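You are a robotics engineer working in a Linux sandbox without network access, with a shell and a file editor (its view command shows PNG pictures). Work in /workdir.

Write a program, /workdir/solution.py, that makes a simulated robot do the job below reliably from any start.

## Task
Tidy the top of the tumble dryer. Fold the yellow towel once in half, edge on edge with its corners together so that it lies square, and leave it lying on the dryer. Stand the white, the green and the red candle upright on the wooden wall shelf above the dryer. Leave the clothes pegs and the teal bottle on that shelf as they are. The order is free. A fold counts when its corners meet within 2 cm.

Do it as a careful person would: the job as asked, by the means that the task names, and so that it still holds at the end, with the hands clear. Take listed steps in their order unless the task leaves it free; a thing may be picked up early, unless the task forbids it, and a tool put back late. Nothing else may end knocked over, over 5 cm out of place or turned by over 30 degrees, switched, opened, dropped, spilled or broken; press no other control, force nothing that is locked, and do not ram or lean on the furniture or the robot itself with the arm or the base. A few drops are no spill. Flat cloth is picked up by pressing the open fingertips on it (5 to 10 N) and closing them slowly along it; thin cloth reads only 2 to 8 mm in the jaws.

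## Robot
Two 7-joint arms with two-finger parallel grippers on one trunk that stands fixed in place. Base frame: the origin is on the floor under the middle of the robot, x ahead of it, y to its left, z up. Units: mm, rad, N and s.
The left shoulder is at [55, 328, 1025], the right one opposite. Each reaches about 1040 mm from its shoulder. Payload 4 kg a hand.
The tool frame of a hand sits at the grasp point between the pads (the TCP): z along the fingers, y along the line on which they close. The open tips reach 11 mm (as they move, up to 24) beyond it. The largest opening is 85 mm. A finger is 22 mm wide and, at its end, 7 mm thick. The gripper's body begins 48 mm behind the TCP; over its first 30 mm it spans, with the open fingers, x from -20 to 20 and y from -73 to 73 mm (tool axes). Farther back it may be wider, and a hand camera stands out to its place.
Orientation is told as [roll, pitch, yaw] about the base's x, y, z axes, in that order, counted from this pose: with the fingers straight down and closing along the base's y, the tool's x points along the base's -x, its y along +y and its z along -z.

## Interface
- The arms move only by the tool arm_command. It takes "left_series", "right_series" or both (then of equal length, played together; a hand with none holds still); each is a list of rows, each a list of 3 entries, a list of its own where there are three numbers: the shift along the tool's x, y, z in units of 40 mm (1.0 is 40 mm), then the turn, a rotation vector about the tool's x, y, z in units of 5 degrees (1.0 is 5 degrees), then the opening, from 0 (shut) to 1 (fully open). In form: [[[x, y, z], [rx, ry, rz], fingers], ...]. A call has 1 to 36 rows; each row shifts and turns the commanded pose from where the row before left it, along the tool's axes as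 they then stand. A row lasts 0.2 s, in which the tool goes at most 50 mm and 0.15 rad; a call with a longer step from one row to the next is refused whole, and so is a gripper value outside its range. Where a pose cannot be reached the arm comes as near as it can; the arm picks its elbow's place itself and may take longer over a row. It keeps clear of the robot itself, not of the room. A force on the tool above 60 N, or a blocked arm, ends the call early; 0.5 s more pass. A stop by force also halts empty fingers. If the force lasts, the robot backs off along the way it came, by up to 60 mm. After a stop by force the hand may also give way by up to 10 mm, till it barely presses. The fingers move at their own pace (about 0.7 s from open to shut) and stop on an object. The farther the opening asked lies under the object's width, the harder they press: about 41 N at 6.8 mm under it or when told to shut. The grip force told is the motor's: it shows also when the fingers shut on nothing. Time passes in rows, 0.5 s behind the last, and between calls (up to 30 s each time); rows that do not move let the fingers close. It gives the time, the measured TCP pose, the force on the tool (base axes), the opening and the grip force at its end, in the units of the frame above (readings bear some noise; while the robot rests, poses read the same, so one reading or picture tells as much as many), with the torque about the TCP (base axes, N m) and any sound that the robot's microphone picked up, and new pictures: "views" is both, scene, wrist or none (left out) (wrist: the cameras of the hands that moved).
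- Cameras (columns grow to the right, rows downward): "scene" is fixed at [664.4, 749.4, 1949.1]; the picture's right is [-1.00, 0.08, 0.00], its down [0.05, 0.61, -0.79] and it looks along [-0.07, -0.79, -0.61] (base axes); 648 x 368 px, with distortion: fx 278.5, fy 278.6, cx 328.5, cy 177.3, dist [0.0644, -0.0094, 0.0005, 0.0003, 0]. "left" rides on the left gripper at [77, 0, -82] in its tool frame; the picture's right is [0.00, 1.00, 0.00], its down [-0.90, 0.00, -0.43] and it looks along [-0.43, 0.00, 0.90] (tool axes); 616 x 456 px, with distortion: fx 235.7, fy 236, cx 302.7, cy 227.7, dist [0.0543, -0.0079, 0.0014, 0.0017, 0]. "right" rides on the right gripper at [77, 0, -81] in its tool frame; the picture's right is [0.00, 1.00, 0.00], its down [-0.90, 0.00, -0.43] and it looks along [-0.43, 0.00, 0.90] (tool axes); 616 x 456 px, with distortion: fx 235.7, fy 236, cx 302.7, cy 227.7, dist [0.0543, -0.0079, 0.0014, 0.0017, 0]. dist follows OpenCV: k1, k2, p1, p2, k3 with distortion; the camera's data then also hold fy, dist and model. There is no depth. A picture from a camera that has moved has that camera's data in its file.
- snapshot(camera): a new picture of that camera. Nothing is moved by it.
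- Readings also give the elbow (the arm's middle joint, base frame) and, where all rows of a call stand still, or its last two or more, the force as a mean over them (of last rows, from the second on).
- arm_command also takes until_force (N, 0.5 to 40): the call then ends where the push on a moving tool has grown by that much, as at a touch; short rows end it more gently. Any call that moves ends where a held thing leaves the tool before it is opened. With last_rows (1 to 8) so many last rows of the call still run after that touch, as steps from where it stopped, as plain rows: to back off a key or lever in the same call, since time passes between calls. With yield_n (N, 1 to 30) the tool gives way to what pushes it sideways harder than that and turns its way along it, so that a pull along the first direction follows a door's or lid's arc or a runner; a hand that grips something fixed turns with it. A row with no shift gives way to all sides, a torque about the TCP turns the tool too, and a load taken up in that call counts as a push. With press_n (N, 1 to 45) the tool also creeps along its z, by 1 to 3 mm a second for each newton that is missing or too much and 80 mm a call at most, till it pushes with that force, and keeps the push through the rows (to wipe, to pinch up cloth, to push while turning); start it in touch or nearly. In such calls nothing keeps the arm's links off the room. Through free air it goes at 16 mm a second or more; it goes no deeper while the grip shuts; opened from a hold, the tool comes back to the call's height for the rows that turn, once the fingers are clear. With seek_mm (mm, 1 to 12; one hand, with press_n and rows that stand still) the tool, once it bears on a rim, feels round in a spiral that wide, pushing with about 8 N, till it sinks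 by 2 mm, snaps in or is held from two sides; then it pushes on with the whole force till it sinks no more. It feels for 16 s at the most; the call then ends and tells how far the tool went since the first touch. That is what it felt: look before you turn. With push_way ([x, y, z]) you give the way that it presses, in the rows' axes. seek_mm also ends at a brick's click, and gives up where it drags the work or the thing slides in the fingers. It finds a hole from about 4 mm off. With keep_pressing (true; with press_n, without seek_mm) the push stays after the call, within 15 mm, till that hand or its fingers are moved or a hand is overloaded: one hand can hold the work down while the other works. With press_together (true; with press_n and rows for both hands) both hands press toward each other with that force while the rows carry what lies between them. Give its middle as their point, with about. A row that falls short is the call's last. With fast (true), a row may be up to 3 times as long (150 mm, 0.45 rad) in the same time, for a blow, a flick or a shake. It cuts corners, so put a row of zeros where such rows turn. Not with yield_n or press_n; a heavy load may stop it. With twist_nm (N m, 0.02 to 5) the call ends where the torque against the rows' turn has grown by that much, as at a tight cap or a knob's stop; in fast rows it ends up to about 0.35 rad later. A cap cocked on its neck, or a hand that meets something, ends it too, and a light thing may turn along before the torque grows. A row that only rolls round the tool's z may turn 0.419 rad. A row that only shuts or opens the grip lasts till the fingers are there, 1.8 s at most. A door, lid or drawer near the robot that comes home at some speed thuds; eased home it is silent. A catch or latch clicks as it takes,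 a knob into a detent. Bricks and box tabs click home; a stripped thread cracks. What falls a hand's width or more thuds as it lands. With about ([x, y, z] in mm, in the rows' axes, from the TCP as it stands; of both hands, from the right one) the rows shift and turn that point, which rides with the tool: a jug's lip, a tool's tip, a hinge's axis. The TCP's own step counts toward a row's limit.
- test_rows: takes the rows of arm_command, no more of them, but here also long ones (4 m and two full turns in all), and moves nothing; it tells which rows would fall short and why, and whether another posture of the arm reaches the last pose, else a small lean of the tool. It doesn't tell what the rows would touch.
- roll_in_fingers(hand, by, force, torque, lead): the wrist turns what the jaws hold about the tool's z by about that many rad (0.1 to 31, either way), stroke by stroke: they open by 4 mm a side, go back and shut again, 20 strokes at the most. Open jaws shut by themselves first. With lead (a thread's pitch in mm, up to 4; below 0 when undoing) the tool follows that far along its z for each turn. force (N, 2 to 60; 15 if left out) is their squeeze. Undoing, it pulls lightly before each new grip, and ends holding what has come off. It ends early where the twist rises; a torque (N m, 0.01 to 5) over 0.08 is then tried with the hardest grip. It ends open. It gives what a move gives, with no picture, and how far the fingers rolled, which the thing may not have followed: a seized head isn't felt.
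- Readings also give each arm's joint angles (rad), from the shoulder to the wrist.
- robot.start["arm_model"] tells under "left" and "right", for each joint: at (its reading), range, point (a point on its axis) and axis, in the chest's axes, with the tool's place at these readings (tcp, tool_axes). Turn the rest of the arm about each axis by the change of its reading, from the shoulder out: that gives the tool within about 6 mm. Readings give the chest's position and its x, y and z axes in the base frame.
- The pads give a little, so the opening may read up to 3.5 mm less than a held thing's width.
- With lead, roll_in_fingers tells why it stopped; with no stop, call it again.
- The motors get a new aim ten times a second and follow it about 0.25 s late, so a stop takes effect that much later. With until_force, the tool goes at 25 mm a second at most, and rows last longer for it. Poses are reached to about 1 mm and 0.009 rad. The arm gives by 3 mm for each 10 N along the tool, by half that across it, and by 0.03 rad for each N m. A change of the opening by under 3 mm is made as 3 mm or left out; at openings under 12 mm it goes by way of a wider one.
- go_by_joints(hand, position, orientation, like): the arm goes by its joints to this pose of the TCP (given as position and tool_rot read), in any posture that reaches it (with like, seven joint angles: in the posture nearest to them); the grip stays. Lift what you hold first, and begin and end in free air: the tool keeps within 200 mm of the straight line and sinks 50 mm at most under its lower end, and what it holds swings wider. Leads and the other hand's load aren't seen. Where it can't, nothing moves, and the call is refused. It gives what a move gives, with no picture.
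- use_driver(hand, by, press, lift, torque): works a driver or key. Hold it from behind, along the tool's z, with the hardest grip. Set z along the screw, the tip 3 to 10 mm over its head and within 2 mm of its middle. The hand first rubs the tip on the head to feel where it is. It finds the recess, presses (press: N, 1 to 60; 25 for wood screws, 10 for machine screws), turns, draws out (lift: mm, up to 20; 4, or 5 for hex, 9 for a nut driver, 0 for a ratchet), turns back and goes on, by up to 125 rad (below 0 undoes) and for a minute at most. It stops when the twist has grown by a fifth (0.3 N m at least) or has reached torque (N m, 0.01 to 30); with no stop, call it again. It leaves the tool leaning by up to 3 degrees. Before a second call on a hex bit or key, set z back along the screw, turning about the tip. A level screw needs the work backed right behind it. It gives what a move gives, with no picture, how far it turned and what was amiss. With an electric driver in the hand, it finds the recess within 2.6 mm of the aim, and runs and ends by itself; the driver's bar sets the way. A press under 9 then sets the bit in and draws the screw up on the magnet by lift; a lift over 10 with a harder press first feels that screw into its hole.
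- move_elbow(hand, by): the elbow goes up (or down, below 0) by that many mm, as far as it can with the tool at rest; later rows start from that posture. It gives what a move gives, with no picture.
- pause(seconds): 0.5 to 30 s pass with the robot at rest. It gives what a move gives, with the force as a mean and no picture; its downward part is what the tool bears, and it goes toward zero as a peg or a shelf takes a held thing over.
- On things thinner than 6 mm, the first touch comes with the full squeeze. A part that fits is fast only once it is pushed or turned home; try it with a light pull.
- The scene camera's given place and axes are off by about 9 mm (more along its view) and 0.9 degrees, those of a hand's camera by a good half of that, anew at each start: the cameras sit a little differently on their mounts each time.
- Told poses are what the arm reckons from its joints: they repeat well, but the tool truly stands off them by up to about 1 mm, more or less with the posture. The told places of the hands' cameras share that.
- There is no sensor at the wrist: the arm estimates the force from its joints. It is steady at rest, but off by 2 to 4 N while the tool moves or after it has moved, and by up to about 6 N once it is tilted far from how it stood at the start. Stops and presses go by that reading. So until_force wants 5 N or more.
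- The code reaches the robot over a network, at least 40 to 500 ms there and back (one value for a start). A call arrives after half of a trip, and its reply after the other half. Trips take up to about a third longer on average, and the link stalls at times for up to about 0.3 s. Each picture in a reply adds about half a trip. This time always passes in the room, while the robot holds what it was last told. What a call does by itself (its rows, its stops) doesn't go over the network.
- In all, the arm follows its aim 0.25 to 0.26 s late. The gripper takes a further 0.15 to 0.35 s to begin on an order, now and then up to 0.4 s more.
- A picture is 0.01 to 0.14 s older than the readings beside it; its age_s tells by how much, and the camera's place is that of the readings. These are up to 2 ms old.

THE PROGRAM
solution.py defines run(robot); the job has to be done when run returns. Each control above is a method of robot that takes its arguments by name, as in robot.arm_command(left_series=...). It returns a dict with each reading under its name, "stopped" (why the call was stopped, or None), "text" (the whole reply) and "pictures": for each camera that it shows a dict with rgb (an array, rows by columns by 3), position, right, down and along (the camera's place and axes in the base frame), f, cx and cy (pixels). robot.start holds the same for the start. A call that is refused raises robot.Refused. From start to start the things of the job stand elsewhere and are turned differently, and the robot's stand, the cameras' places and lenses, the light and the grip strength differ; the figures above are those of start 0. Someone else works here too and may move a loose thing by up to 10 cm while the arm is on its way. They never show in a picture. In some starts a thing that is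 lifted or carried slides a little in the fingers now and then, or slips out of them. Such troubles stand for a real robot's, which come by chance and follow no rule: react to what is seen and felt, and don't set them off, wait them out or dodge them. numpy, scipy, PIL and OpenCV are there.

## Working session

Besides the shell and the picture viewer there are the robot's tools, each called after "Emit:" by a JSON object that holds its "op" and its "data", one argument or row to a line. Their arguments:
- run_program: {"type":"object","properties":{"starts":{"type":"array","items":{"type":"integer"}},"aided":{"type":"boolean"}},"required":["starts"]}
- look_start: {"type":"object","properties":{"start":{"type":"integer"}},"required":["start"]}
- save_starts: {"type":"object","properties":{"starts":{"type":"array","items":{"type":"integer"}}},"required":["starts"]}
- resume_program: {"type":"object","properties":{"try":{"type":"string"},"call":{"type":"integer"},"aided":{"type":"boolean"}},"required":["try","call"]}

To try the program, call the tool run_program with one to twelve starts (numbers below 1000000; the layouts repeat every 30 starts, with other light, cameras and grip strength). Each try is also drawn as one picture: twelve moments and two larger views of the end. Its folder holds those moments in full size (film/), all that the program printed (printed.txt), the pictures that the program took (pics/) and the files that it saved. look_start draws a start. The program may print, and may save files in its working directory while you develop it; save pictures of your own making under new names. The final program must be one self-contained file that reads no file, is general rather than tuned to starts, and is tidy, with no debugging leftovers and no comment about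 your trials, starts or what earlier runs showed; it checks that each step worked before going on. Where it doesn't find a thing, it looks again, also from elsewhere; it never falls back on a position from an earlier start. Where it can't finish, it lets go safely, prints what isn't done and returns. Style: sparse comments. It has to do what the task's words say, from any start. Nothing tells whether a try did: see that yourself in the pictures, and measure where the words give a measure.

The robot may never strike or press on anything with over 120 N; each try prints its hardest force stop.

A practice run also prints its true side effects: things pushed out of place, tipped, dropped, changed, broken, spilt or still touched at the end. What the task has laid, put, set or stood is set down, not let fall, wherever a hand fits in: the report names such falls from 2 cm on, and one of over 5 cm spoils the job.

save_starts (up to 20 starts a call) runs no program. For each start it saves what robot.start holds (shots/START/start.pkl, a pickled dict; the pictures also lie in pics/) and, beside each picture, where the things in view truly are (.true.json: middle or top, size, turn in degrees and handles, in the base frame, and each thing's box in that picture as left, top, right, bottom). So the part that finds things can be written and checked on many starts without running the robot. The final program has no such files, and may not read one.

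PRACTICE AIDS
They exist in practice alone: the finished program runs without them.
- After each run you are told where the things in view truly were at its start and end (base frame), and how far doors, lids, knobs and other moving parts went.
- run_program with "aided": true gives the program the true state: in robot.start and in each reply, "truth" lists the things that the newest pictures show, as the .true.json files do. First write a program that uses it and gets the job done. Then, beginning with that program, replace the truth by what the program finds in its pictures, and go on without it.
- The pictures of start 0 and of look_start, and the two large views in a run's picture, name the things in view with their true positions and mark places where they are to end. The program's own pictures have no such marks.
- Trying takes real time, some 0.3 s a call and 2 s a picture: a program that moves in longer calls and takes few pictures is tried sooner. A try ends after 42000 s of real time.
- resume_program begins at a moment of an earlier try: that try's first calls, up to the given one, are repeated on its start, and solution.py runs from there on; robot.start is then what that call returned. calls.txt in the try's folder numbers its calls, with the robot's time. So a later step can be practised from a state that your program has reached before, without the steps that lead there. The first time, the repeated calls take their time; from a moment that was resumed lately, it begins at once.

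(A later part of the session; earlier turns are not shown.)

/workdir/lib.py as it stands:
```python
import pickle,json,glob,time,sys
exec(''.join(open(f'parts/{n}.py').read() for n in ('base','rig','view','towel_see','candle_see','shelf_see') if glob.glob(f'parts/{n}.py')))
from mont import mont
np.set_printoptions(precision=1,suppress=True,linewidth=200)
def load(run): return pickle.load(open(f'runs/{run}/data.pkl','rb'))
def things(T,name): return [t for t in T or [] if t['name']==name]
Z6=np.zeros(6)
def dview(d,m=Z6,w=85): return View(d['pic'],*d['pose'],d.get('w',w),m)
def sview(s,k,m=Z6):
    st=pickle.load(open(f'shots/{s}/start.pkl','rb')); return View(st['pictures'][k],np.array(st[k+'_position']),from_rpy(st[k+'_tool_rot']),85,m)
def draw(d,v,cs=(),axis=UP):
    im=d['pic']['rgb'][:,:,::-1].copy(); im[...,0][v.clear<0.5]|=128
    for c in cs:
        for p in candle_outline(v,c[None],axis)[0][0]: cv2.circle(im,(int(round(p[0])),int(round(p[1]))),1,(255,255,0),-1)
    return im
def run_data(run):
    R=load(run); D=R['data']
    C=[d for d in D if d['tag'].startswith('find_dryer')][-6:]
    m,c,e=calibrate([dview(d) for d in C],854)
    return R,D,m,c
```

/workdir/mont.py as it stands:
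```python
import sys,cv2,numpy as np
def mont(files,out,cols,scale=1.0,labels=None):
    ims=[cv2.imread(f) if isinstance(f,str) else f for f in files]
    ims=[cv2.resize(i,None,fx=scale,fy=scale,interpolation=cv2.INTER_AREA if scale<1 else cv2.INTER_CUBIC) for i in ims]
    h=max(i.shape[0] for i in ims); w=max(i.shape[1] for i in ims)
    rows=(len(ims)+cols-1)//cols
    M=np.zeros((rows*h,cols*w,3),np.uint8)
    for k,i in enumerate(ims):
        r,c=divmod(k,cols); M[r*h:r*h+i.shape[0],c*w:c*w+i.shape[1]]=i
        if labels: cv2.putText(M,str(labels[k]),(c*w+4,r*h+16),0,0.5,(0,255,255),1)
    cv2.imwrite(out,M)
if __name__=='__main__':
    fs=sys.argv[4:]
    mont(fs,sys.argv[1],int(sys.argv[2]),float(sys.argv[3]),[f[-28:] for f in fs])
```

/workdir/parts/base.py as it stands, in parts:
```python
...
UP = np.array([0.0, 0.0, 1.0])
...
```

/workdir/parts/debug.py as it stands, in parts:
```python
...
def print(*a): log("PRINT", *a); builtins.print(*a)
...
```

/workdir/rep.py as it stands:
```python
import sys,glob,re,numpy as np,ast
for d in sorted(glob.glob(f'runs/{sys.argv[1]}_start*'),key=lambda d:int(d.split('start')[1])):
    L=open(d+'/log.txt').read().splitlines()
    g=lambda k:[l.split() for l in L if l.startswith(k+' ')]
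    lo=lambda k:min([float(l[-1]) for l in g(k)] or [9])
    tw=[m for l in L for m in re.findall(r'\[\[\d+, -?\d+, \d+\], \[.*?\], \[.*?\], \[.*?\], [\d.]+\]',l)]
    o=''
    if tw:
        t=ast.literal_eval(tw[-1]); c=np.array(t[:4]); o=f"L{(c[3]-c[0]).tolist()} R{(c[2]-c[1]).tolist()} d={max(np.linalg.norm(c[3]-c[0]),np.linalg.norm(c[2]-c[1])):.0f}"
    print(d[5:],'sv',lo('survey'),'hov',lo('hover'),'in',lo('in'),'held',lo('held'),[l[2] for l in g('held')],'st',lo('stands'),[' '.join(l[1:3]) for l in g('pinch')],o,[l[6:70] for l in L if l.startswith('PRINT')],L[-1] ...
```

Emit:
{"op": "run_program", "data": {
  "starts": [2,3,5,7,10,11,13,14,17,24,25,42],
  "aided": true
}}

```text
start 2: the program ran to its end; ended at 298 s after 144 calls; force stops 0; side effects: stand candle tipped; picture: runs/012_start2/film.png
truly, at the start (base frame, mm): face towel middle [550.0, -71.0, 853.0], its own corners [[376.0, 109.0, 853.0], [374.0, -235.0, 853.0], [715.0, -243.0, 853.0], [717.0, 100.0, 853.0]], 100% lying open; tumble dryer top top [585.0, -70.0, 850.0], turned -90.0 degrees; pillar candle middle [810.0, 165.0, 894.0], turned -126.0 degrees; laundry shelf top [800.0, -290.0, 1450.0], turned -90.0 degrees; pillar candle middle [819.0, -275.0, 894.0], turned 24.0 degrees; pillar candle middle [769.0, -59.0, 894.0], turned 117.0 degrees; tumble dryer start button middle [294.0, -325.0, 760.0], slid to -0.0 (shut 0.0, open 2.0); tumble dryer power button middle [294.0, -220.0, 760.0], slid to -0.0 (shut 0.0, open 2.0); tumble dryer water tank middle [368.0, 118.0, 768.0], slid to 0.0 (shut 0.0, open 200.0)
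truly, at the end (base frame, mm): face towel middle [527.0, -68.0, 856.0], its own corners [[608.0, 109.0, 853.0], [601.0, -234.0, 853.0], [603.0, -241.0, 859.0], [604.0, 103.0, 859.0]], 53% lying open; tumble dryer top top [585.0, -70.0, 850.0], turned -90.0 degrees; pillar candle middle [839.0, 119.0, 877.0], turned -120.0 degrees; pillar candle middle [757.0, -347.0, 1494.0], turned 22.0 degrees; pillar candle middle [758.0, -245.0, 1494.0], turned 105.0 degrees; tumble dryer water tank middle [368.0, 118.0, 768.0], slid to 0.0 (shut 0.0, open 200.0); tumble dryer program dial middle [286.0, -65.0, 776.0], turned to -0.0 degrees (shut 0.0, open 315.0)
truly, parts that move: tumble dryer start button slides from 0 (shut) to 2 (open) mm: -0 at the start, -0 to -0 on the way, -0 at the end; tumble dryer power button slides from 0 (shut) to 2 (open) mm: -0 at the start, -0 to -0 on the way, -0 at the end; tumble dryer water tank slides from 0 (shut) to 200 (open) mm: 0 at the start, 0 to 0 on the way, 0 at the end; tumble dryer program dial turns from 0 (shut) to 315 (open) degrees: -0 at the start, -0 to -0 on the way, -0 at the end
With the red candle: stopped in row 5 (right hand): the held thing left the tool; the commanded pose is now the measured one
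With the white candle: stopped in row 5 (right hand): the held thing left the tool; the commanded pose is now the measured one
shelve_candles: no candle to take was seen

start 3: the program ran to its end; ended at 261 s after 126 calls; force stops 0; side effects: none; picture: runs/012_start3/film.png
truly, at the start (base frame, mm): face towel middle [600.0, -171.0, 853.0], its own corners [[426.0, 9.0, 853.0], [424.0, -335.0, 853.0], [765.0, -343.0, 853.0], [767.0, 0.0, 853.0]], 100% lying open; tumble dryer top top [635.0, -170.0, 850.0], turned -90.0 degrees; pillar candle middle [851.0, -99.0, 894.0], turned -142.0 degrees; laundry shelf top [850.0, -390.0, 1450.0], turned -90.0 degrees; pillar candle middle [814.0, -429.0, 894.0], turned 88.0 degrees; pillar candle middle [841.0, -293.0, 894.0], turned 110.0 degrees; tumble dryer power button middle [344.0, -320.0, 760.0], slid to -0.0 (shut 0.0, open 2.0); tumble dryer start button middle [344.0, -425.0, 760.0], slid to -0.0 (shut 0.0, open 2.0); tumble dryer program dial middle [336.0, -165.0, 776.0], turned to -0.0 degrees (shut 0.0, open 315.0)
truly, at the end (base frame, mm): face towel middle [575.0, -170.0, 856.0], its own corners [[660.0, 6.0, 853.0], [648.0, -337.0, 853.0], [649.0, -343.0, 859.0], [652.0, 0.0, 859.0]], 53% lying open; tumble dryer top top [635.0, -170.0, 850.0], turned -90.0 degrees; pillar candle middle [807.0, -580.0, 1494.0], turned -177.0 degrees; laundry shelf top [850.0, -390.0, 1450.0], turned -90.0 degrees; pillar candle middle [807.0, -347.0, 1494.0], turned 95.0 degrees; pillar candle middle [807.0, -460.0, 1494.0], turned 97.0 degrees; tumble dryer water tank middle [418.0, 18.0, 768.0], slid to 0.0 (shut 0.0, open 200.0); tumble dryer program dial middle [336.0, -165.0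, 776.0], turned to -0.0 degrees (shut 0.0, open 315.0)
truly, parts that move: tumble dryer power button slides from 0 (shut) to 2 (open) mm: -0 at the start, -0 to -0 on the way, -0 at the end; tumble dryer start button slides from 0 (shut) to 2 (open) mm: -0 at the start, -0 to -0 on the way, -0 at the end; tumble dryer program dial turns from 0 (shut) to 315 (open) degrees: -0 at the start, -0 to -0 on the way, -0 at the end; tumble dryer water tank slides from 0 (shut) to 200 (open) mm: 0 at the start, 0 to 0 on the way, 0 at the end

start 5: the program ran to its end; ended at 249 s after 126 calls; force stops 0; side effects: none; picture: runs/012_start5/film.png
truly, at the start (base frame, mm): face towel middle [550.0, -71.0, 853.0], its own corners [[376.0, 109.0, 853.0], [374.0, -235.0, 853.0], [715.0, -243.0, 853.0], [717.0, 100.0, 853.0]], 100% lying open; tumble dryer top top [585.0, -70.0, 850.0], turned -90.0 degrees; pillar candle middle [773.0, 200.0, 894.0], turned -4.0 degrees; laundry shelf top [800.0, -290.0, 1450.0], turned -90.0 degrees; pillar candle middle [774.0, -287.0, 894.0], turned 76.0 degrees; pillar candle middle [787.0, -119.0, 894.0], turned 64.0 degrees; tumble dryer start button middle [294.0, -325.0, 760.0], slid to -0.0 (shut 0.0, open 2.0); tumble dryer water tank middle [368.0, 118.0, 768.0], slid to 0.0 (shut 0.0, open 200.0)
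truly, at the end (base frame, mm): face towel middle [528.0, -70.0, 856.0], its own corners [[609.0, 106.0, 853.0], [605.0, -235.0, 853.0], [608.0, -239.0, 859.0], [600.0, 104.0, 859.0]], 53% lying open; tumble dryer top top [585.0, -70.0, 850.0], turned -90.0 degrees; pillar candle middle [754.0, -243.0, 1494.0], turned -34.0 degrees; pillar candle middle [755.0, -346.0, 1494.0], turned 72.0 degrees; pillar candle middle [756.0, -453.0, 1494.0], turned 38.0 degrees; tumble dryer water tank middle [368.0, 118.0, 768.0], slid to 0.0 (shut 0.0, open 200.0); tumble dryer program dial middle [286.0, -65.0, 776.0], turned to -0.0 degrees (shut 0.0, open 315.0)
truly, parts that move: tumble dryer start button slides from 0 (shut) to 2 (open) mm: -0 at the start, -0 to -0 on the way, -0 at the end; tumble dryer water tank slides from 0 (shut) to 200 (open) mm: 0 at the start, 0 to 0 on the way, 0 at the end; tumble dryer program dial turns from 0 (shut) to 315 (open) degrees: -0 at the start, -0 to -0 on the way, -0 at the end

start 7: the program ran to its end; ended at 249 s after 126 calls; force stops 0; side effects: none; picture: runs/012_start7/film.png
truly, at the start (base frame, mm): face towel middle [550.0, -171.0, 853.0], its own corners [[376.0, 9.0, 853.0], [374.0, -335.0, 853.0], [715.0, -343.0, 853.0], [717.0, 0.0, 853.0]], 100% lying open; tumble dryer top top [585.0, -170.0, 850.0], turned -90.0 degrees; pillar candle middle [708.0, 77.0, 894.0], turned -2.0 degrees; laundry shelf top [800.0, -390.0, 1450.0], turned -90.0 degrees; pillar candle middle [831.0, -419.0, 894.0], turned -17.0 degrees; pillar candle middle [767.0, -81.0, 894.0], turned -78.0 degrees; tumble dryer power button middle [294.0, -320.0, 760.0], slid to -0.0 (shut 0.0, open 2.0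); tumble dryer program dial middle [286.0, -165.0, 776.0], turned to -0.0 degrees (shut 0.0, open 315.0)
truly, at the end (base frame, mm): face towel middle [525.0, -169.0, 856.0], its own corners [[607.0, 6.0, 853.0], [596.0, -338.0, 853.0], [603.0, -339.0, 859.0], [601.0, 4.0, 859.0]], 53% lying open; tumble dryer top top [585.0, -170.0, 850.0], turned -90.0 degrees; pillar candle middle [754.0, -345.0, 1494.0], turned -36.0 degrees; laundry shelf top [800.0, -390.0, 1450.0], turned -90.0 degrees; pillar candle middle [753.0, -573.0, 1494.0], turned -29.0 degrees; pillar candle middle [756.0, -455.0, 1494.0], turned -108.0 degrees; tumble dryer water tank middle [368.0, 18.0, 768.0], slid to 0.0 (shut 0.0, open 200.0); tumble dryer program dial middle [286.0, -165.0, 776.0], turned to -0.0 degrees (shut 0.0, open 315.0)
truly, parts that move: tumble dryer power button slides from 0 (shut) to 2 (open) mm: -0 at the start, -0 to -0 on the way, -0 at the end; tumble dryer program dial turns from 0 (shut) to 315 (open) degrees: -0 at the start, -0 to -0 on the way, -0 at the end; tumble dryer water tank slides from 0 (shut) to 200 (open) mm: 0 at the start, 0 to 0 on the way, 0 at the end

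start 10: the program ran to its end; ended at 390 s after 168 calls; force stops 0; side effects: candle tipped; picture: runs/012_start10/film.png
truly, at the start (base frame, mm): face towel middle [550.0, -71.0, 853.0], its own corners [[376.0, 109.0, 853.0], [374.0, -235.0, 853.0], [715.0, -243.0, 853.0], [717.0, 100.0, 853.0]], 100% lying open; tumble dryer top top [585.0, -70.0, 850.0], turned -90.0 degrees; pillar candle middle [601.0, 179.0, 894.0], turned 176.0 degrees; laundry shelf top [800.0, -290.0, 1450.0], turned -90.0 degrees; pillar candle middle [837.0, -47.0, 894.0], turned -88.0 degrees; pillar candle middle [787.0, -239.0, 894.0], turned -123.0 degrees; tumble dryer start button middle [294.0, -325.0, 760.0], slid to -0.0 (shut 0.0, open 2.0); tumble dryer water tank middle [368.0, 118.0, 768.0], slid to 0.0 (shut 0.0, open 200.0)
truly, at the end (base frame, mm): face towel middle [581.0, 26.0, 860.0], its own corners [[532.0, 205.0, 853.0], [491.0, 37.0, 853.0], [735.0, -115.0, 853.0], [570.0, 172.0, 856.0]], 50% lying open; tumble dryer top top [585.0, -70.0, 850.0], turned -90.0 degrees; pillar candle middle [757.0, -250.0, 1494.0], turned 141.0 degrees; pillar candle middle [753.0, -352.0, 1494.0], turned -107.0 degrees; pillar candle middle [564.0, -270.0, 877.0], turned -165.0 degrees; tumble dryer water tank middle [368.0, 118.0, 768.0], slid to 0.0 (shut 0.0, open 200.0); tumble dryer program dial middle [286.0, -65.0, 776.0], turned to -0.0 degrees (shut 0.0, open 315.0)
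truly, parts that move: tumble dryer start button slides from 0 (shut) to 2 (open) mm: -0 at the start, -0 to -0 on the way, -0 at the end; tumble dryer water tank slides from 0 (shut) to 200 (open) mm: 0 at the start, 0 to 0 on the way, 0 at the end; tumble dryer program dial turns from 0 (shut) to 315 (open) degrees: -0 at the start, -0 to -0 on the way, -0 at the end
With the red candle: stopped in row 9 (right hand): the held thing left the tool; the commanded pose is now the measured one
Missed the red
Missed the red
Missed the red
Missed the red

start 11: the program ran to its end; ended at 267 s after 126 calls; force stops 0; side effects: none; picture: runs/012_start11/film.png
truly, at the start (base frame, mm): face towel middle [550.0, -121.0, 853.0], its own corners [[376.0, 59.0, 853.0], [374.0, -285.0, 853.0], [715.0, -293.0, 853.0], [717.0, 50.0, 853.0]], 100% lying open; tumble dryer top top [585.0, -120.0, 850.0], turned -90.0 degrees; pillar candle middle [752.0, 131.0, 894.0], turned 66.0 degrees; laundry shelf top [800.0, -340.0, 1450.0], turned -90.0 degrees; pillar candle middle [630.0, -380.0, 894.0], turned 24.0 degrees; pillar candle middle [783.0, -82.0, 894.0], turned -138.0 degrees; tumble dryer start button middle [294.0, -375.0, 760.0], slid to -0.0 (shut 0.0, open 2.0); tumble dryer power button middle [294.0, -270.0, 760.0], slid to -0.0 (shut 0.0, open 2.0); tumble dryer program dial middle [286.0, -115.0, 776.0], turned to -0.0 degrees (shut 0.0, open 315.0); tumble dryer water tank middle [368.0, 68.0, 768.0], slid to 0.0 (shut 0.0, open 200.0)
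truly, at the end (base frame, mm): face towel middle [527.0, -121.0, 856.0], its own corners [[612.0, 56.0, 853.0], [599.0, -287.0, 853.0], [600.0, -294.0, 859.0], [606.0, 49.0, 859.0]], 54% lying open; tumble dryer top top [585.0, -120.0, 850.0], turned -90.0 degrees; pillar candle middle [753.0, -298.0, 1494.0], turned 35.0 degrees; laundry shelf top [800.0, -340.0, 1450.0], turned -90.0 degrees; pillar candle middle [755.0, -526.0, 1494.0], turned -11.0 degrees; pillar candle middle [754.0, -405.0, 1494.0], turned -163.0 degrees; tumble dryer water tank middle [368.0, 68.0, 768.0], slid to 0.0 (shut 0.0, open 200.0); tumble dryer program dial middle [286.0, -115.0, 776.0], turned to -0.0 degrees (shut 0.0, open 315.0)
truly, parts that move: tumble dryer start button slides from 0 (shut) to 2 (open) mm: -0 at the start, -0 to -0 on the way, -0 at the end; tumble dryer power button slides from 0 (shut) to 2 (open) mm: -0 at the start, -0 to -0 on the way, -0 at the end; tumble dryer program dial turns from 0 (shut) to 315 (open) degrees: -0 at the start, -0 to -0 on the way, -0 at the end; tumble dryer water tank slides from 0 (shut) to 200 (open) mm: 0 at the start, 0 to 0 on the way, 0 at the end

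start 13: the program ran to its end; ended at 245 s after 126 calls; force stops 0; side effects: none; picture: runs/012_start13/film.png
truly, at the start (base frame, mm): face towel middle [550.0, -221.0, 853.0], its own corners [[376.0, -41.0, 853.0], [374.0, -385.0, 853.0], [715.0, -393.0, 853.0], [717.0, -50.0, 853.0]], 100% lying open; tumble dryer top top [585.0, -220.0, 850.0], turned -90.0 degrees; pillar candle middle [731.0, 47.0, 894.0], turned 141.0 degrees; laundry shelf top [800.0, -440.0, 1450.0], turned -90.0 degrees; pillar candle middle [821.0, -193.0, 894.0], turned 134.0 degrees; pillar candle middle [794.0, -292.0, 894.0], turned -63.0 degrees; tumble dryer power button middle [294.0, -370.0, 760.0], slid to -0.0 (shut 0.0, open 2.0); tumble dryer program dial middle [286.0, -215.0, 776.0], turned to -0.0 degrees (shut 0.0, open 315.0); tumble dryer start button middle [294.0, -475.0, 760.0], slid to -0.0 (shut 0.0, open 2.0)
truly, at the end (base frame, mm): face towel middle [530.0, -220.0, 856.0], its own corners [[612.0, -44.0, 853.0], [600.0, -387.0, 853.0], [605.0, -392.0, 859.0], [610.0, -49.0, 859.0]], 52% lying open; tumble dryer top top [585.0, -220.0, 850.0], turned -90.0 degrees; pillar candle middle [755.0, -570.0, 1494.0], turned 77.0 degrees; laundry shelf top [800.0, -440.0, 1450.0], turned -90.0 degrees; pillar candle middle [753.0, -398.0, 1494.0], turned 112.0 degrees; pillar candle middle [805.0, -487.0, 1494.0], turned -94.0 degrees; tumble dryer water tank middle [368.0, -32.0, 768.0], slid to 0.0 (shut 0.0, open 200.0)
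truly, parts that move: tumble dryer power button slides from 0 (shut) to 2 (open) mm: -0 at the start, -0 to -0 on the way, -0 at the end; tumble dryer program dial turns from 0 (shut) to 315 (open) degrees: -0 at the start, -0 to -0 on the way, -0 at the end; tumble dryer start button slides from 0 (shut) to 2 (open) mm: -0 at the start, -0 to -0 on the way, -0 at the end; tumble dryer water tank slides from 0 (shut) to 200 (open) mm: 0 at the start, 0 to 0 on the way, 0 at the end

start 14: the program ran to its end; ended at 280 s after 126 calls; force stops 0; side effects: none; picture: runs/012_start14/film.png
truly, at the start (base frame, mm): face towel middle [600.0, -171.0, 853.0], its own corners [[426.0, 9.0, 853.0], [424.0, -335.0, 853.0], [765.0, -343.0, 853.0], [767.0, 0.0, 853.0]], 100% lying open; tumble dryer top top [635.0, -170.0, 850.0], turned -90.0 degrees; pillar candle middle [872.0, 60.0, 894.0], turned 9.0 degrees; laundry shelf top [850.0, -390.0, 1450.0], turned -90.0 degrees; pillar candle middle [863.0, -219.0, 894.0], turned -35.0 degrees; pillar candle middle [888.0, -111.0, 894.0], turned 129.0 degrees; tumble dryer power button middle [344.0, -320.0, 760.0], slid to -0.0 (shut 0.0, open 2.0); tumble dryer start button middle [344.0, -425.0, 760.0], slid to -0.0 (shut 0.0, open 2.0); tumble dryer program dial middle [336.0, -165.0, 776.0], turned to -0.0 degrees (shut 0.0, open 315.0)
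truly, at the end (base frame, mm): face towel middle [581.0, -171.0, 856.0], its own corners [[658.0, 7.0, 853.0], [655.0, -336.0, 853.0], [657.0, -345.0, 859.0], [663.0, -2.0, 858.0]], 54% lying open; tumble dryer top top [635.0, -170.0, 850.0], turned -90.0 degrees; pillar candle middle [804.0, -454.0, 1494.0], turned -19.0 degrees; laundry shelf top [850.0, -390.0, 1450.0], turned -90.0 degrees; pillar candle middle [808.0, -346.0, 1494.0], turned -45.0 degrees; pillar candle middle [806.0, -580.0, 1494.0], turned 99.0 degrees; tumble dryer water tank middle [418.0, 18.0, 768.0], slid to 0.0 (shut 0.0, open 200.0); tumble dryer program dial middle [336.0, -165.0, 776.0], turned to -0.0 degrees (shut 0.0, open 315.0)
truly, parts that move: tumble dryer power button slides from 0 (shut) to 2 (open) mm: -0 at the start, -0 to -0 on the way, -0 at the end; tumble dryer start button slides from 0 (shut) to 2 (open) mm: -0 at the start, -0 to -0 on the way, -0 at the end; tumble dryer program dial turns from 0 (shut) to 315 (open) degrees: -0 at the start, -0 to -0 on the way, -0 at the end; tumble dryer water tank slides from 0 (shut) to 200 (open) mm: 0 at the start, 0 to 0 on the way, 0 at the end

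start 17: the program ran to its end; ended at 256 s after 126 calls; force stops 0; side effects: none; picture: runs/012_start17/film.png
truly, at the start (base frame, mm): face towel middle [600.0, -171.0, 853.0], its own corners [[426.0, 9.0, 853.0], [424.0, -335.0, 853.0], [765.0, -343.0, 853.0], [767.0, 0.0, 853.0]], 100% lying open; tumble dryer top top [635.0, -170.0, 850.0], turned -90.0 degrees; pillar candle middle [741.0, 49.0, 894.0], turned 79.0 degrees; laundry shelf top [850.0, -390.0, 1450.0], turned -90.0 degrees; pillar candle middle [762.0, -440.0, 894.0], turned -99.0 degrees; pillar candle middle [842.0, -172.0, 894.0], turned 162.0 degrees; tumble dryer power button middle [344.0, -320.0, 760.0], slid to -0.0 (shut 0.0, open 2.0); tumble dryer start button middle [344.0, -425.0, 760.0], slid to -0.0 (shut 0.0, open 2.0); tumble dryer program dial middle [336.0, -165.0, 776.0], turned to -0.0 degrees (shut 0.0, open 315.0)
truly, at the end (base frame, mm): face towel middle [578.0, -169.0, 856.0], its own corners [[661.0, 6.0, 853.0], [649.0, -337.0, 853.0], [654.0, -339.0, 859.0], [653.0, 4.0, 859.0]], 53% lying open; tumble dryer top top [635.0, -170.0, 850.0], turned -90.0 degrees; pillar candle middle [855.0, -346.0, 1494.0], turned 44.0 degrees; pillar candle middle [797.0, -387.0, 1494.0], turned -82.0 degrees; pillar candle middle [807.0, -603.0, 1494.0], turned 132.0 degrees; tumble dryer water tank middle [418.0, 18.0, 768.0], slid to 0.0 (shut 0.0, open 200.0); tumble dryer program dial middle [336.0, -165.0, 776.0], turned to -0.0 degrees (shut 0.0, open 315.0)
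truly, parts that move: tumble dryer power button slides from 0 (shut) to 2 (open) mm: -0 at the start, -0 to -0 on the way, -0 at the end; tumble dryer start button slides from 0 (shut) to 2 (open) mm: -0 at the start, -0 to -0 on the way, -0 at the end; tumble dryer program dial turns from 0 (shut) to 315 (open) degrees: -0 at the start, -0 to -0 on the way, -0 at the end; tumble dryer water tank slides from 0 (shut) to 200 (open) mm: 0 at the start, 0 to 0 on the way, 0 at the end

start 24: the program ran to its end; ended at 282 s after 126 calls; force stops 0; side effects: none; picture: runs/012_start24/film.png
truly, at the start (base frame, mm): face towel middle [550.0, -171.0, 853.0], its own corners [[376.0, 9.0, 853.0], [374.0, -335.0, 853.0], [715.0, -343.0, 853.0], [717.0, 0.0, 853.0]], 100% lying open; tumble dryer top top [585.0, -170.0, 850.0], turned -90.0 degrees; pillar candle middle [828.0, -29.0, 894.0], turned 153.0 degrees; laundry shelf top [800.0, -390.0, 1450.0], turned -90.0 degrees; pillar candle middle [707.0, -402.0, 894.0], turned -12.0 degrees; pillar candle middle [800.0, -444.0, 894.0], turned 21.0 degrees; tumble dryer power button middle [294.0, -320.0, 760.0], slid to -0.0 (shut 0.0, open 2.0); tumble dryer start button middle [294.0, -425.0, 760.0], slid to -0.0 (shut 0.0, open 2.0); tumble dryer program dial middle [286.0, -165.0, 776.0], turned to -0.0 degrees (shut 0.0, open 315.0)
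truly, at the end (base frame, mm): face towel middle [525.0, -170.0, 856.0], its own corners [[608.0, 7.0, 853.0], [599.0, -336.0, 853.0], [596.0, -344.0, 859.0], [606.0, -1.0, 859.0]], 54% lying open; tumble dryer top top [585.0, -170.0, 850.0], turned -90.0 degrees; pillar candle middle [758.0, -586.0, 1494.0], turned 111.0 degrees; pillar candle middle [756.0, -346.0, 1494.0], turned -8.0 degrees; pillar candle middle [756.0, -460.0, 1494.0], turned 19.0 degrees; tumble dryer water tank middle [368.0, 18.0, 768.0], slid to 0.0 (shut 0.0, open 200.0); tumble dryer program dial middle [286.0, -165.0, 776.0], turned to -0.0 degrees (shut 0.0, open 315.0)
truly, parts that move: tumble dryer power button slides from 0 (shut) to 2 (open) mm: -0 at the start, -0 to -0 on the way, -0 at the end; tumble dryer start button slides from 0 (shut) to 2 (open) mm: -0 at the start, -0 to -0 on the way, -0 at the end; tumble dryer program dial turns from 0 (shut) to 315 (open) degrees: -0 at the start, -0 to -0 on the way, -0 at the end; tumble dryer water tank slides from 0 (shut) to 200 (open) mm: 0 at the start, 0 to 0 on the way, 0 at the end

start 25: the program ran to its end; ended at 275 s after 127 calls; force stops 0; side effects: none; picture: runs/012_start25/film.png
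truly, at the start (base frame, mm): face towel middle [550.0, -121.0, 853.0], its own corners [[376.0, 59.0, 853.0], [374.0, -285.0, 853.0], [715.0, -293.0, 853.0], [717.0, 50.0, 853.0]], 100% lying open; tumble dryer top top [585.0, -120.0, 850.0], turned -90.0 degrees; pillar candle middle [787.0, 58.0, 894.0], turned 17.0 degrees; laundry shelf top [800.0, -340.0, 1450.0], turned -90.0 degrees; pillar candle middle [838.0, -138.0, 894.0], turned 12.0 degrees; pillar candle middle [775.0, -34.0, 894.0], turned 166.0 degrees; tumble dryer start button middle [294.0, -375.0, 760.0], slid to -0.0 (shut 0.0, open 2.0); tumble dryer power button middle [294.0, -270.0, 760.0], slid to -0.0 (shut 0.0, open 2.0); tumble dryer program dial middle [286.0, -115.0, 776.0], turned to -0.0 degrees (shut 0.0, open 315.0); tumble dryer water tank middle [368.0, 68.0, 768.0], slid to 0.0 (shut 0.0, open 200.0)
truly, at the end (base frame, mm): face towel middle [531.0, -119.0, 856.0], its own corners [[610.0, 58.0, 853.0], [605.0, -286.0, 853.0], [609.0, -289.0, 859.0], [608.0, 53.0, 859.0]], 52% lying open; tumble dryer top top [585.0, -120.0, 850.0], turned -90.0 degrees; pillar candle middle [756.0, -699.0, 1494.0], turned -37.0 degrees; laundry shelf top [800.0, -340.0, 1450.0], turned -90.0 degrees; pillar candle middle [756.0, -297.0, 1494.0], turned -10.0 degrees; pillar candle middle [758.0, -567.0, 1494.0], turned 101.0 degrees; tumble dryer water tank middle [368.0, 68.0, 768.0], slid to 0.0 (shut 0.0, open 200.0); tumble dryer program dial middle [286.0, -115.0, 776.0], turned to -0.0 degrees (shut 0.0, open 315.0)
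truly, parts that move: tumble dryer start button slides from 0 (shut) to 2 (open) mm: -0 at the start, -0 to -0 on the way, -0 at the end; tumble dryer power button slides from 0 (shut) to 2 (open) mm: -0 at the start, -0 to -0 on the way, -0 at the end; tumble dryer program dial turns from 0 (shut) to 315 (open) degrees: -0 at the start, -0 to -0 on the way, -0 at the end; tumble dryer water tank slides from 0 (shut) to 200 (open) mm: 0 at the start, 0 to 0 on the way, 0 at the end

start 42: the program ran to its end; ended at 274 s after 126 calls; force stops 0; side effects: none; picture: runs/012_start42/film.png
truly, at the start (base frame, mm): face towel middle [550.0, -121.0, 853.0], its own corners [[376.0, 59.0, 853.0], [374.0, -285.0, 853.0], [715.0, -293.0, 853.0], [717.0, 50.0, 853.0]], 100% lying open; tumble dryer top top [585.0, -120.0, 850.0], turned -90.0 degrees; pillar candle middle [762.0, -145.0, 894.0], turned 0.0 degrees; laundry shelf top [800.0, -340.0, 1450.0], turned -90.0 degrees; pillar candle middle [840.0, -88.0, 894.0], turned -52.0 degrees; pillar candle middle [844.0, -374.0, 894.0], turned 84.0 degrees; tumble dryer start button middle [294.0, -375.0, 760.0], slid to -0.0 (shut 0.0, open 2.0); tumble dryer power button middle [294.0, -270.0, 760.0], slid to -0.0 (shut 0.0, open 2.0); tumble dryer program dial middle [286.0, -115.0, 776.0], turned to -0.0 degrees (shut 0.0, open 315.0); tumble dryer water tank middle [368.0, 68.0, 768.0], slid to 0.0 (shut 0.0, open 200.0)
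truly, at the end (base frame, mm): face towel middle [527.0, -118.0, 856.0], its own corners [[607.0, 58.0, 853.0], [602.0, -285.0, 853.0], [607.0, -287.0, 859.0], [598.0, 56.0, 859.0]], 53% lying open; tumble dryer top top [585.0, -120.0, 850.0], turned -90.0 degrees; pillar candle middle [756.0, -298.0, 1494.0], turned -13.0 degrees; pillar candle middle [756.0, -555.0, 1494.0], turned -84.0 degrees; pillar candle middle [755.0, -687.0, 1494.0], turned 59.0 degrees; tumble dryer water tank middle [368.0, 68.0, 768.0], slid to 0.0 (shut 0.0, open 200.0); tumble dryer program dial middle [286.0, -115.0, 776.0], turned to -0.0 degrees (shut 0.0, open 315.0)
truly, parts that move: tumble dryer start button slides from 0 (shut) to 2 (open) mm: -0 at the start, -0 to -0 on the way, -0 at the end; tumble dryer power button slides from 0 (shut) to 2 (open) mm: -0 at the start, -0 to -0 on the way, -0 at the end; tumble dryer program dial turns from 0 (shut) to 315 (open) degrees: -0 at the start, -0 to -0 on the way, -0 at the end; tumble dryer water tank slides from 0 (shut) to 200 (open) mm: 0 at the start, 0 to 0 on the way, 0 at the end
```

```bash
cd /workdir; python rep.py 012; for s in 2 10; do echo == $s; grep -B3 -A1 "left the tool; the commanded pose is now the measured one \[" runs/012_start$s/log.txt | sed -E 's/\[\[\[.*85[0-9]\.0\],//' | cut -c1-330; done; grep -v '^#' runs/012_start10/log.txt | tail -32 | cut -c1-150
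```

```text
012_start2 sv 0.33 hov 0.69 in 0.5 held 0.72 ['64.0', '59.0'] st 0.72 ['[8.4, 5.3]'] L[-4, -6, 6] R[2, -7, 6] d=9 ['With the red candle: stopped in row 5 (right hand): the held thi', 'With the white candle: stopped in row 5 (right hand): the held t', 'shelve_candles: no candle to take was seen'] real 605.05
012_start3 sv 0.63 hov 0.68 in 0.61 held 0.55 ['57.0', '57.0', '56.0'] st 0.71 ['[8.0, 8.4]'] L[-8, -6, 6] R[1, -6, 6] d=12 [] real 583.32
012_start5 sv 0.65 hov 0.73 in 0.36 held 0.55 ['55.0', '56.0', '60.0'] st 0.72 ['[5.2, 8.4]'] L[-9, -2, 6] R[3, -4, 6] d=11 [] real 526.9
012_start7 sv 0.71 hov 0.73 in 0.3 held 0.32 ['55.0', '61.0', '61.0'] st 0.71 ['[15.1, 6.8]'] L[-6, -2, 6] R[7, -1, 6] d=9 [] real 506.48
012_start10 sv 0.5 hov 0.1 in 0.55 held 0.46 ['67.0', '59.0'] st 0.72 ['[6.8, 0.0]'] L[38, -33, 3] R[244, -152, 0] d=287 ['With the red candle: stopped in row 9 (right hand): the held thi', 'Missed the red', 'Missed the red', 'Missed the red', 'Missed the red'] real 732.89
012_start11 sv 0.69 hov 0.67 in 0.53 held 0.48 ['55.0', '58.0', '56.0'] st 0.72 ['[5.0, 4.7]'] L[-6, -7, 6] R[1, -7, 6] d=11 [] real 542.64
012_start13 sv 0.71 hov 0.65 in 0.72 held 0.42 ['62.0', '62.0', '59.0'] st 0.68 ['[8.4, 8.4]'] L[-2, -5, 6] R[5, -5, 6] d=9 [] real 567.68
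012_start14 sv 0.72 hov 0.73 in 0.51 held 0.29 ['57.0', '69.0', '64.0'] st 0.72 ['[7.6, 4.8]'] L[5, -9, 5] R[2, -9, 6] d=11 [] real 606.73
012_start17 sv 0.71 hov 0.73 in 0.56 held 0.39 ['67.0', '57.0', '65.0'] st 0.73 ['[4.8, 4.8]'] L[-8, -2, 6] R[5, -2, 6] d=10 [] real 540.7
012_start24 sv 0.56 hov 0.7 in 0.7 held 0.45 ['57.0', '58.0', '57.0'] st 0.72 ['[4.9, 8.0]'] L[-2, -8, 6] R[-3, -8, 6] d=10 [] real 601.93
012_start25 sv 0.7 hov 0.68 in 0.55 held 0.56 ['61.0', '57.0', '57.0'] st 0.72 ['[8.3, 6.8]'] L[-2, -5, 6] R[4, -3, 6] d=8 [] real 609.95
012_start42 sv 0.55 hov 0.71 in 0.6 held 0.52 ['56.0', '57.0', '57.0'] st 0.67 ['[6.0, 6.8]'] L[-9, -2, 6] R[5, -2, 6] d=11 [] real 615.76
== 2
in red [-0.7 -0.3  0. ] 0.78
# 36 shelve_candles>pick arm_c 82.8 ([768.1, -60.0, 905.9], 53.3, [-1.7, -2.6, 3.7], [0.4, 1.1, 0.0, 1.8, 0.0, -1.3, -0.0])  
# 37 shelve_candles>pick arm_c 83.9 ([769.1, -59.4, 925.3], 53.3, [-0.7, -3.9, 2.0], [0.4, 1.0, 0.0, 1.8, 0.0, -1.2, -0.0])  
# 38 shelve_candles>pick arm_c 85.4 ([768.4, -60.0, 1010.9], 29.5, [-1.2, -2.2, 2.4], [0.4, 0.8, 0.0, 1.9, -0.0, -1.1, -0.0]) stopped in row 5 (right hand): the held thing left the tool; the commanded pose is now the measured one  (810, 165, 894, 0), (819, -275, 894, 0), (775, -60, 894, 0)]
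PRINT With the red candle: stopped in row 5 (right hand): the held thing left the tool; the commanded pose is now the measured one
--
in white [-3.7 -2.3  0. ] 0.5
# 78 shelve_candles>pick arm_c 170.5 ([813.0, 165.9, 904.0], 53.3, [-0.2, -3.4, 4.8], [0.6, 1.2, 0.0, 1.2, -0.0, -0.8, -0.0])  
# 79 shelve_candles>pick arm_c 171.6 ([812.6, 166.3, 925.2], 53.3, [0.4, -2.0, 3.1], [0.6, 1.2, 0.0, 1.3, -0.0, -0.8, -0.0])  
# 80 shelve_candles>pick arm_c 173.3 ([812.6, 165.5, 1029.1], 1.7, [-3.7, -2.4, 3.4], [0.6, 1.0, -0.0, 1.3, 0.0, -0.7, -0.0]) stopped in row 5 (right hand): the held thing left the tool; the commanded pose is now the measured one  (841, 122, 877, 90), (819, -275, 894, 0), (758, -245, 1494, 0)]
PRINT With the white candle: stopped in row 5 (right hand): the held thing left the tool; the commanded pose is now the measured one
== 10
# 60 shelve_candles>pick arm_c 143.6 ([787.2, -238.2, 906.4], 53.2, [-2.9, 0.0, -2.9], [0.1, 1.1, -0.0, 1.9, -0.0, -1.3, -0.0])  
# 61 shelve_candles>pick arm_c 144.9 ([786.8, -239.1, 925.6], 53.2, [-0.7, -0.9, -3.6], [0.1, 1.0, -0.0, 1.9, 0.0, -1.3, 0.0])  
# 62 shelve_candles>pick arm_c 147.0 ([786.6, -238.7, 1032.0], 53.2, [-2.6, -0.3, -4.6], [0.1, 0.8, -0.0, 1.9, 0.0, -1.1, 0.0])  
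# 63 shelve_candles>shelve arm_c 149.7 ([636.8, -347.2, 1185.8], 0.0, [-1.1, -1.2, -1.4], [0.0, 0.1, 0.0, 2.3, -0.0, -0.8, 0.0]) stopped in row 9 (right hand): the held thing left the tool; the commanded pose is now the measured one  (757, -250, 1494, 0), (837, -47, 894, 0), (608, -261, 879, 88)]
PRINT With the red candle: stopped in row 9 (right hand): the held thing left the tool; the commanded pose is now the measured one
plan green (25.0, np.float64(19.789139150950373)) [ 756.  -352.  1450.1] -1.94
hover green [0.3 0.3 0. ] 0.7
in green [0.  0.3 0. ] 0.72
held green 59.0 0.46
set [-1.8  0.4 60.5] 59.0 [-2.6, -2.4, -1.4]
stands green [-5.3  1.3 44.5] 0.72
survey red [ 597.5 -242.3  894.6] 0.5
plan red (19.0, np.float64(39.00383477741272)) [ 756.  -466.  1450.1] -11.11
hover red [10.7 -6.   0. ] 0.1
PRINT Missed the red
survey red [ 598.2 -243.6  894.6] 0.51
plan red (19.0, np.float64(38.85575324466785)) [ 756.  -466.  1450.1] -11.11
hover red [12.  -3.7  0. ] 0.11
PRINT Missed the red
survey red [ 598.2 -243.   894.6] 0.51
plan red (19.0, np.float64(38.92437359390378)) [ 756.  -466.  1450.1] -11.11
hover red [13. -7.  0.] 0.1
PRINT Missed the red
survey red [ 598.8 -245.   894.6] 0.51
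plan red (19.0, np.float64(38.707915727435385)) [ 756.  -466.  1450.1] -11.11
hover red [11.3 -3.3  0. ] 0.1
PRINT Missed the red
towel [[ 374.1  110.5  854.1]
 [ 371.  -233.7  854.1]
 [ 714.8 -243.   854.1]
 [ 716.5  101.6  854.1]]
again [[ nan  nan  nan]
 [-0.6 -1.3  0. ]
 [ 1.  -2.1  0. ]
 [ nan  nan  nan]]
pinch [6.8, 0.0] [array([ 0.2, -0.9, 27.3]), array([ 0.6, -0.4, 32.3])]
real 732.89
```

View /workdir/runs/012_start10/film.png

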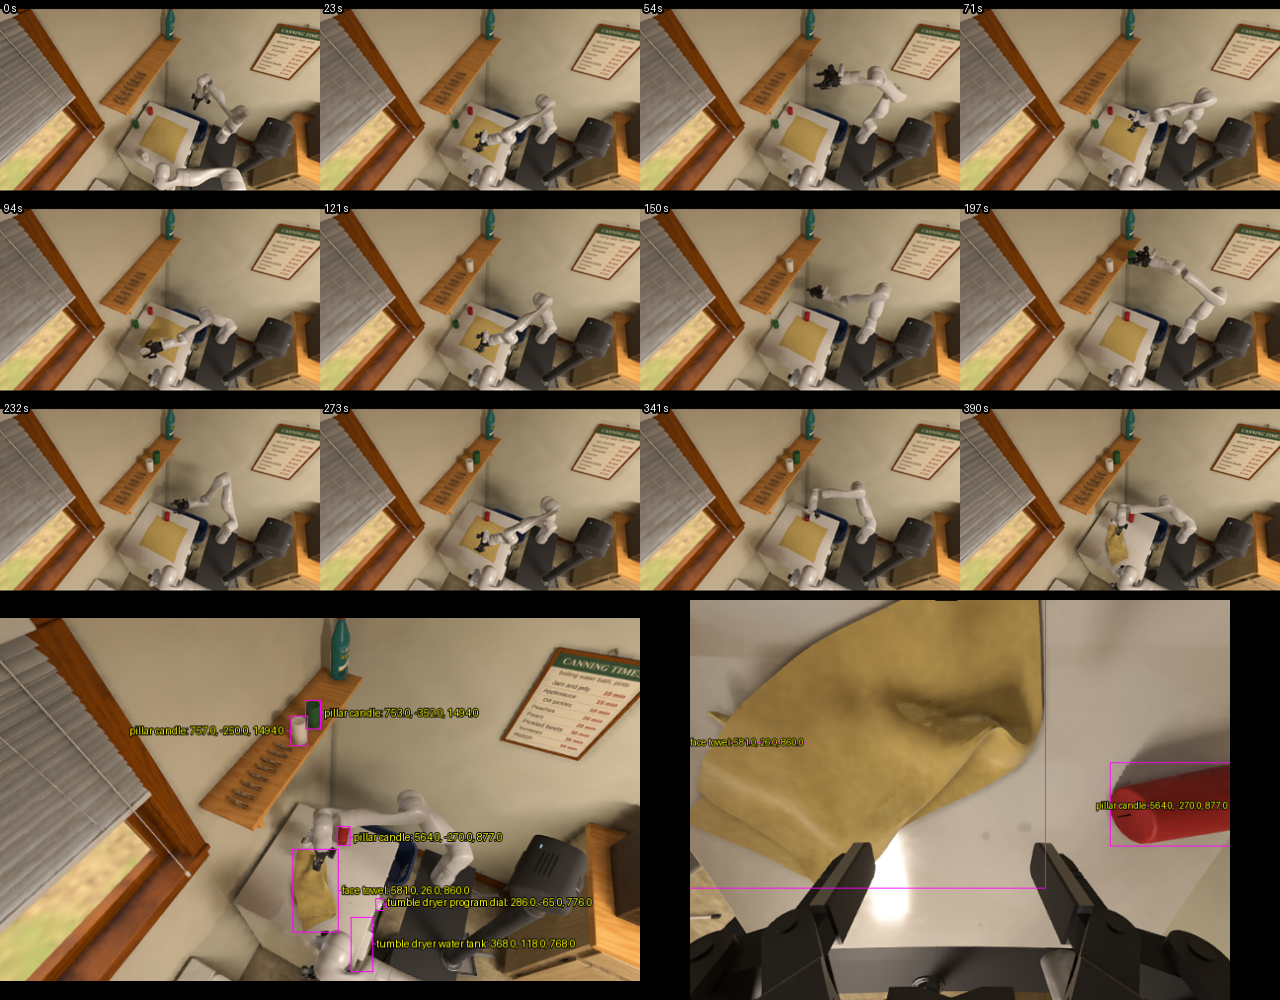

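```bash
cd /workdir && cat > t9.py <<'E'
from lib import *
rng=np.random.default_rng(0)
P=[]
for s in range(30):
    T={}
    for f in glob.glob(f'shots/{s}/pics/*.true.json'):
        for t in json.load(open(f))['things']: T.setdefault(t['name'],set()).add(tuple(t.get('centre',t.get('top',[0]))))
    d=np.array(list(T['tumble dryer top'])[0])
    for c in T['pillar candle']:
        for _ in range(20):
            p=np.array(c[:2])+rng.normal(0,45,2)
            if abs(p[1]-d[1])<300 and p[0]<d[0]+285: P.append([*p,rng.uniform(0,np.pi),d[0]+315])
P=np.array(P); print(len(P))
def cover(shs,rmax,dmax):
    ok=np.zeros(len(P),bool)
    for sh in shs:
        for rho in np.radians(np.linspace(-rmax,rmax,7)):
            for de in np.radians(np.linspace(-dmax,dmax,13)):
                a=np.c_[np.cos(P[:,2]),np.sin(P[:,2]),0*P[:,0]]; b=np.cross(UP,a); n=-UP*np.cos(rho)+b*np.sin(rho); z=np.cos(de)*n-np.sin(de)*a
                y=np.cross(n,a); c=np.c_[P[:,:2],0*P[:,0]+877]
                wall=np.max([(c+s*h*y+k*z)[:,0] for s in(1,-1) for h,k in((43,15),(66,-48))],0)<P[:,3]-3
                ok|=(np.linalg.norm(c-309.5*z-sh,axis=1)<722)&wall
    return round(ok.mean(),2)
R,L=np.array([55,-328,1025]),np.array([55,328,1025])
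for rmax,dmax in((20,3),(20,35),(20,60),(28,60),(20,72)): print(rmax,dmax,cover([R],rmax,dmax),cover([R,L],rmax,dmax))
ims=[]
for s,k in((2,-1),(10,-1)):
    R_,D,m,c=run_data(f'012_start{s}')
    for d in [d for d in D if 'survey_candles' in d['tag']][-3:]: ims.append(d['pic']['rgb'][:330,:,::-1])
mont(ims,'v/a.png',3,0.9)
E
python t9.py
```

```text
1577
20 3 0.57 0.69
20 35 0.91 0.97
20 60 0.92 0.97
28 60 0.95 0.98
20 72 0.91 0.97
```

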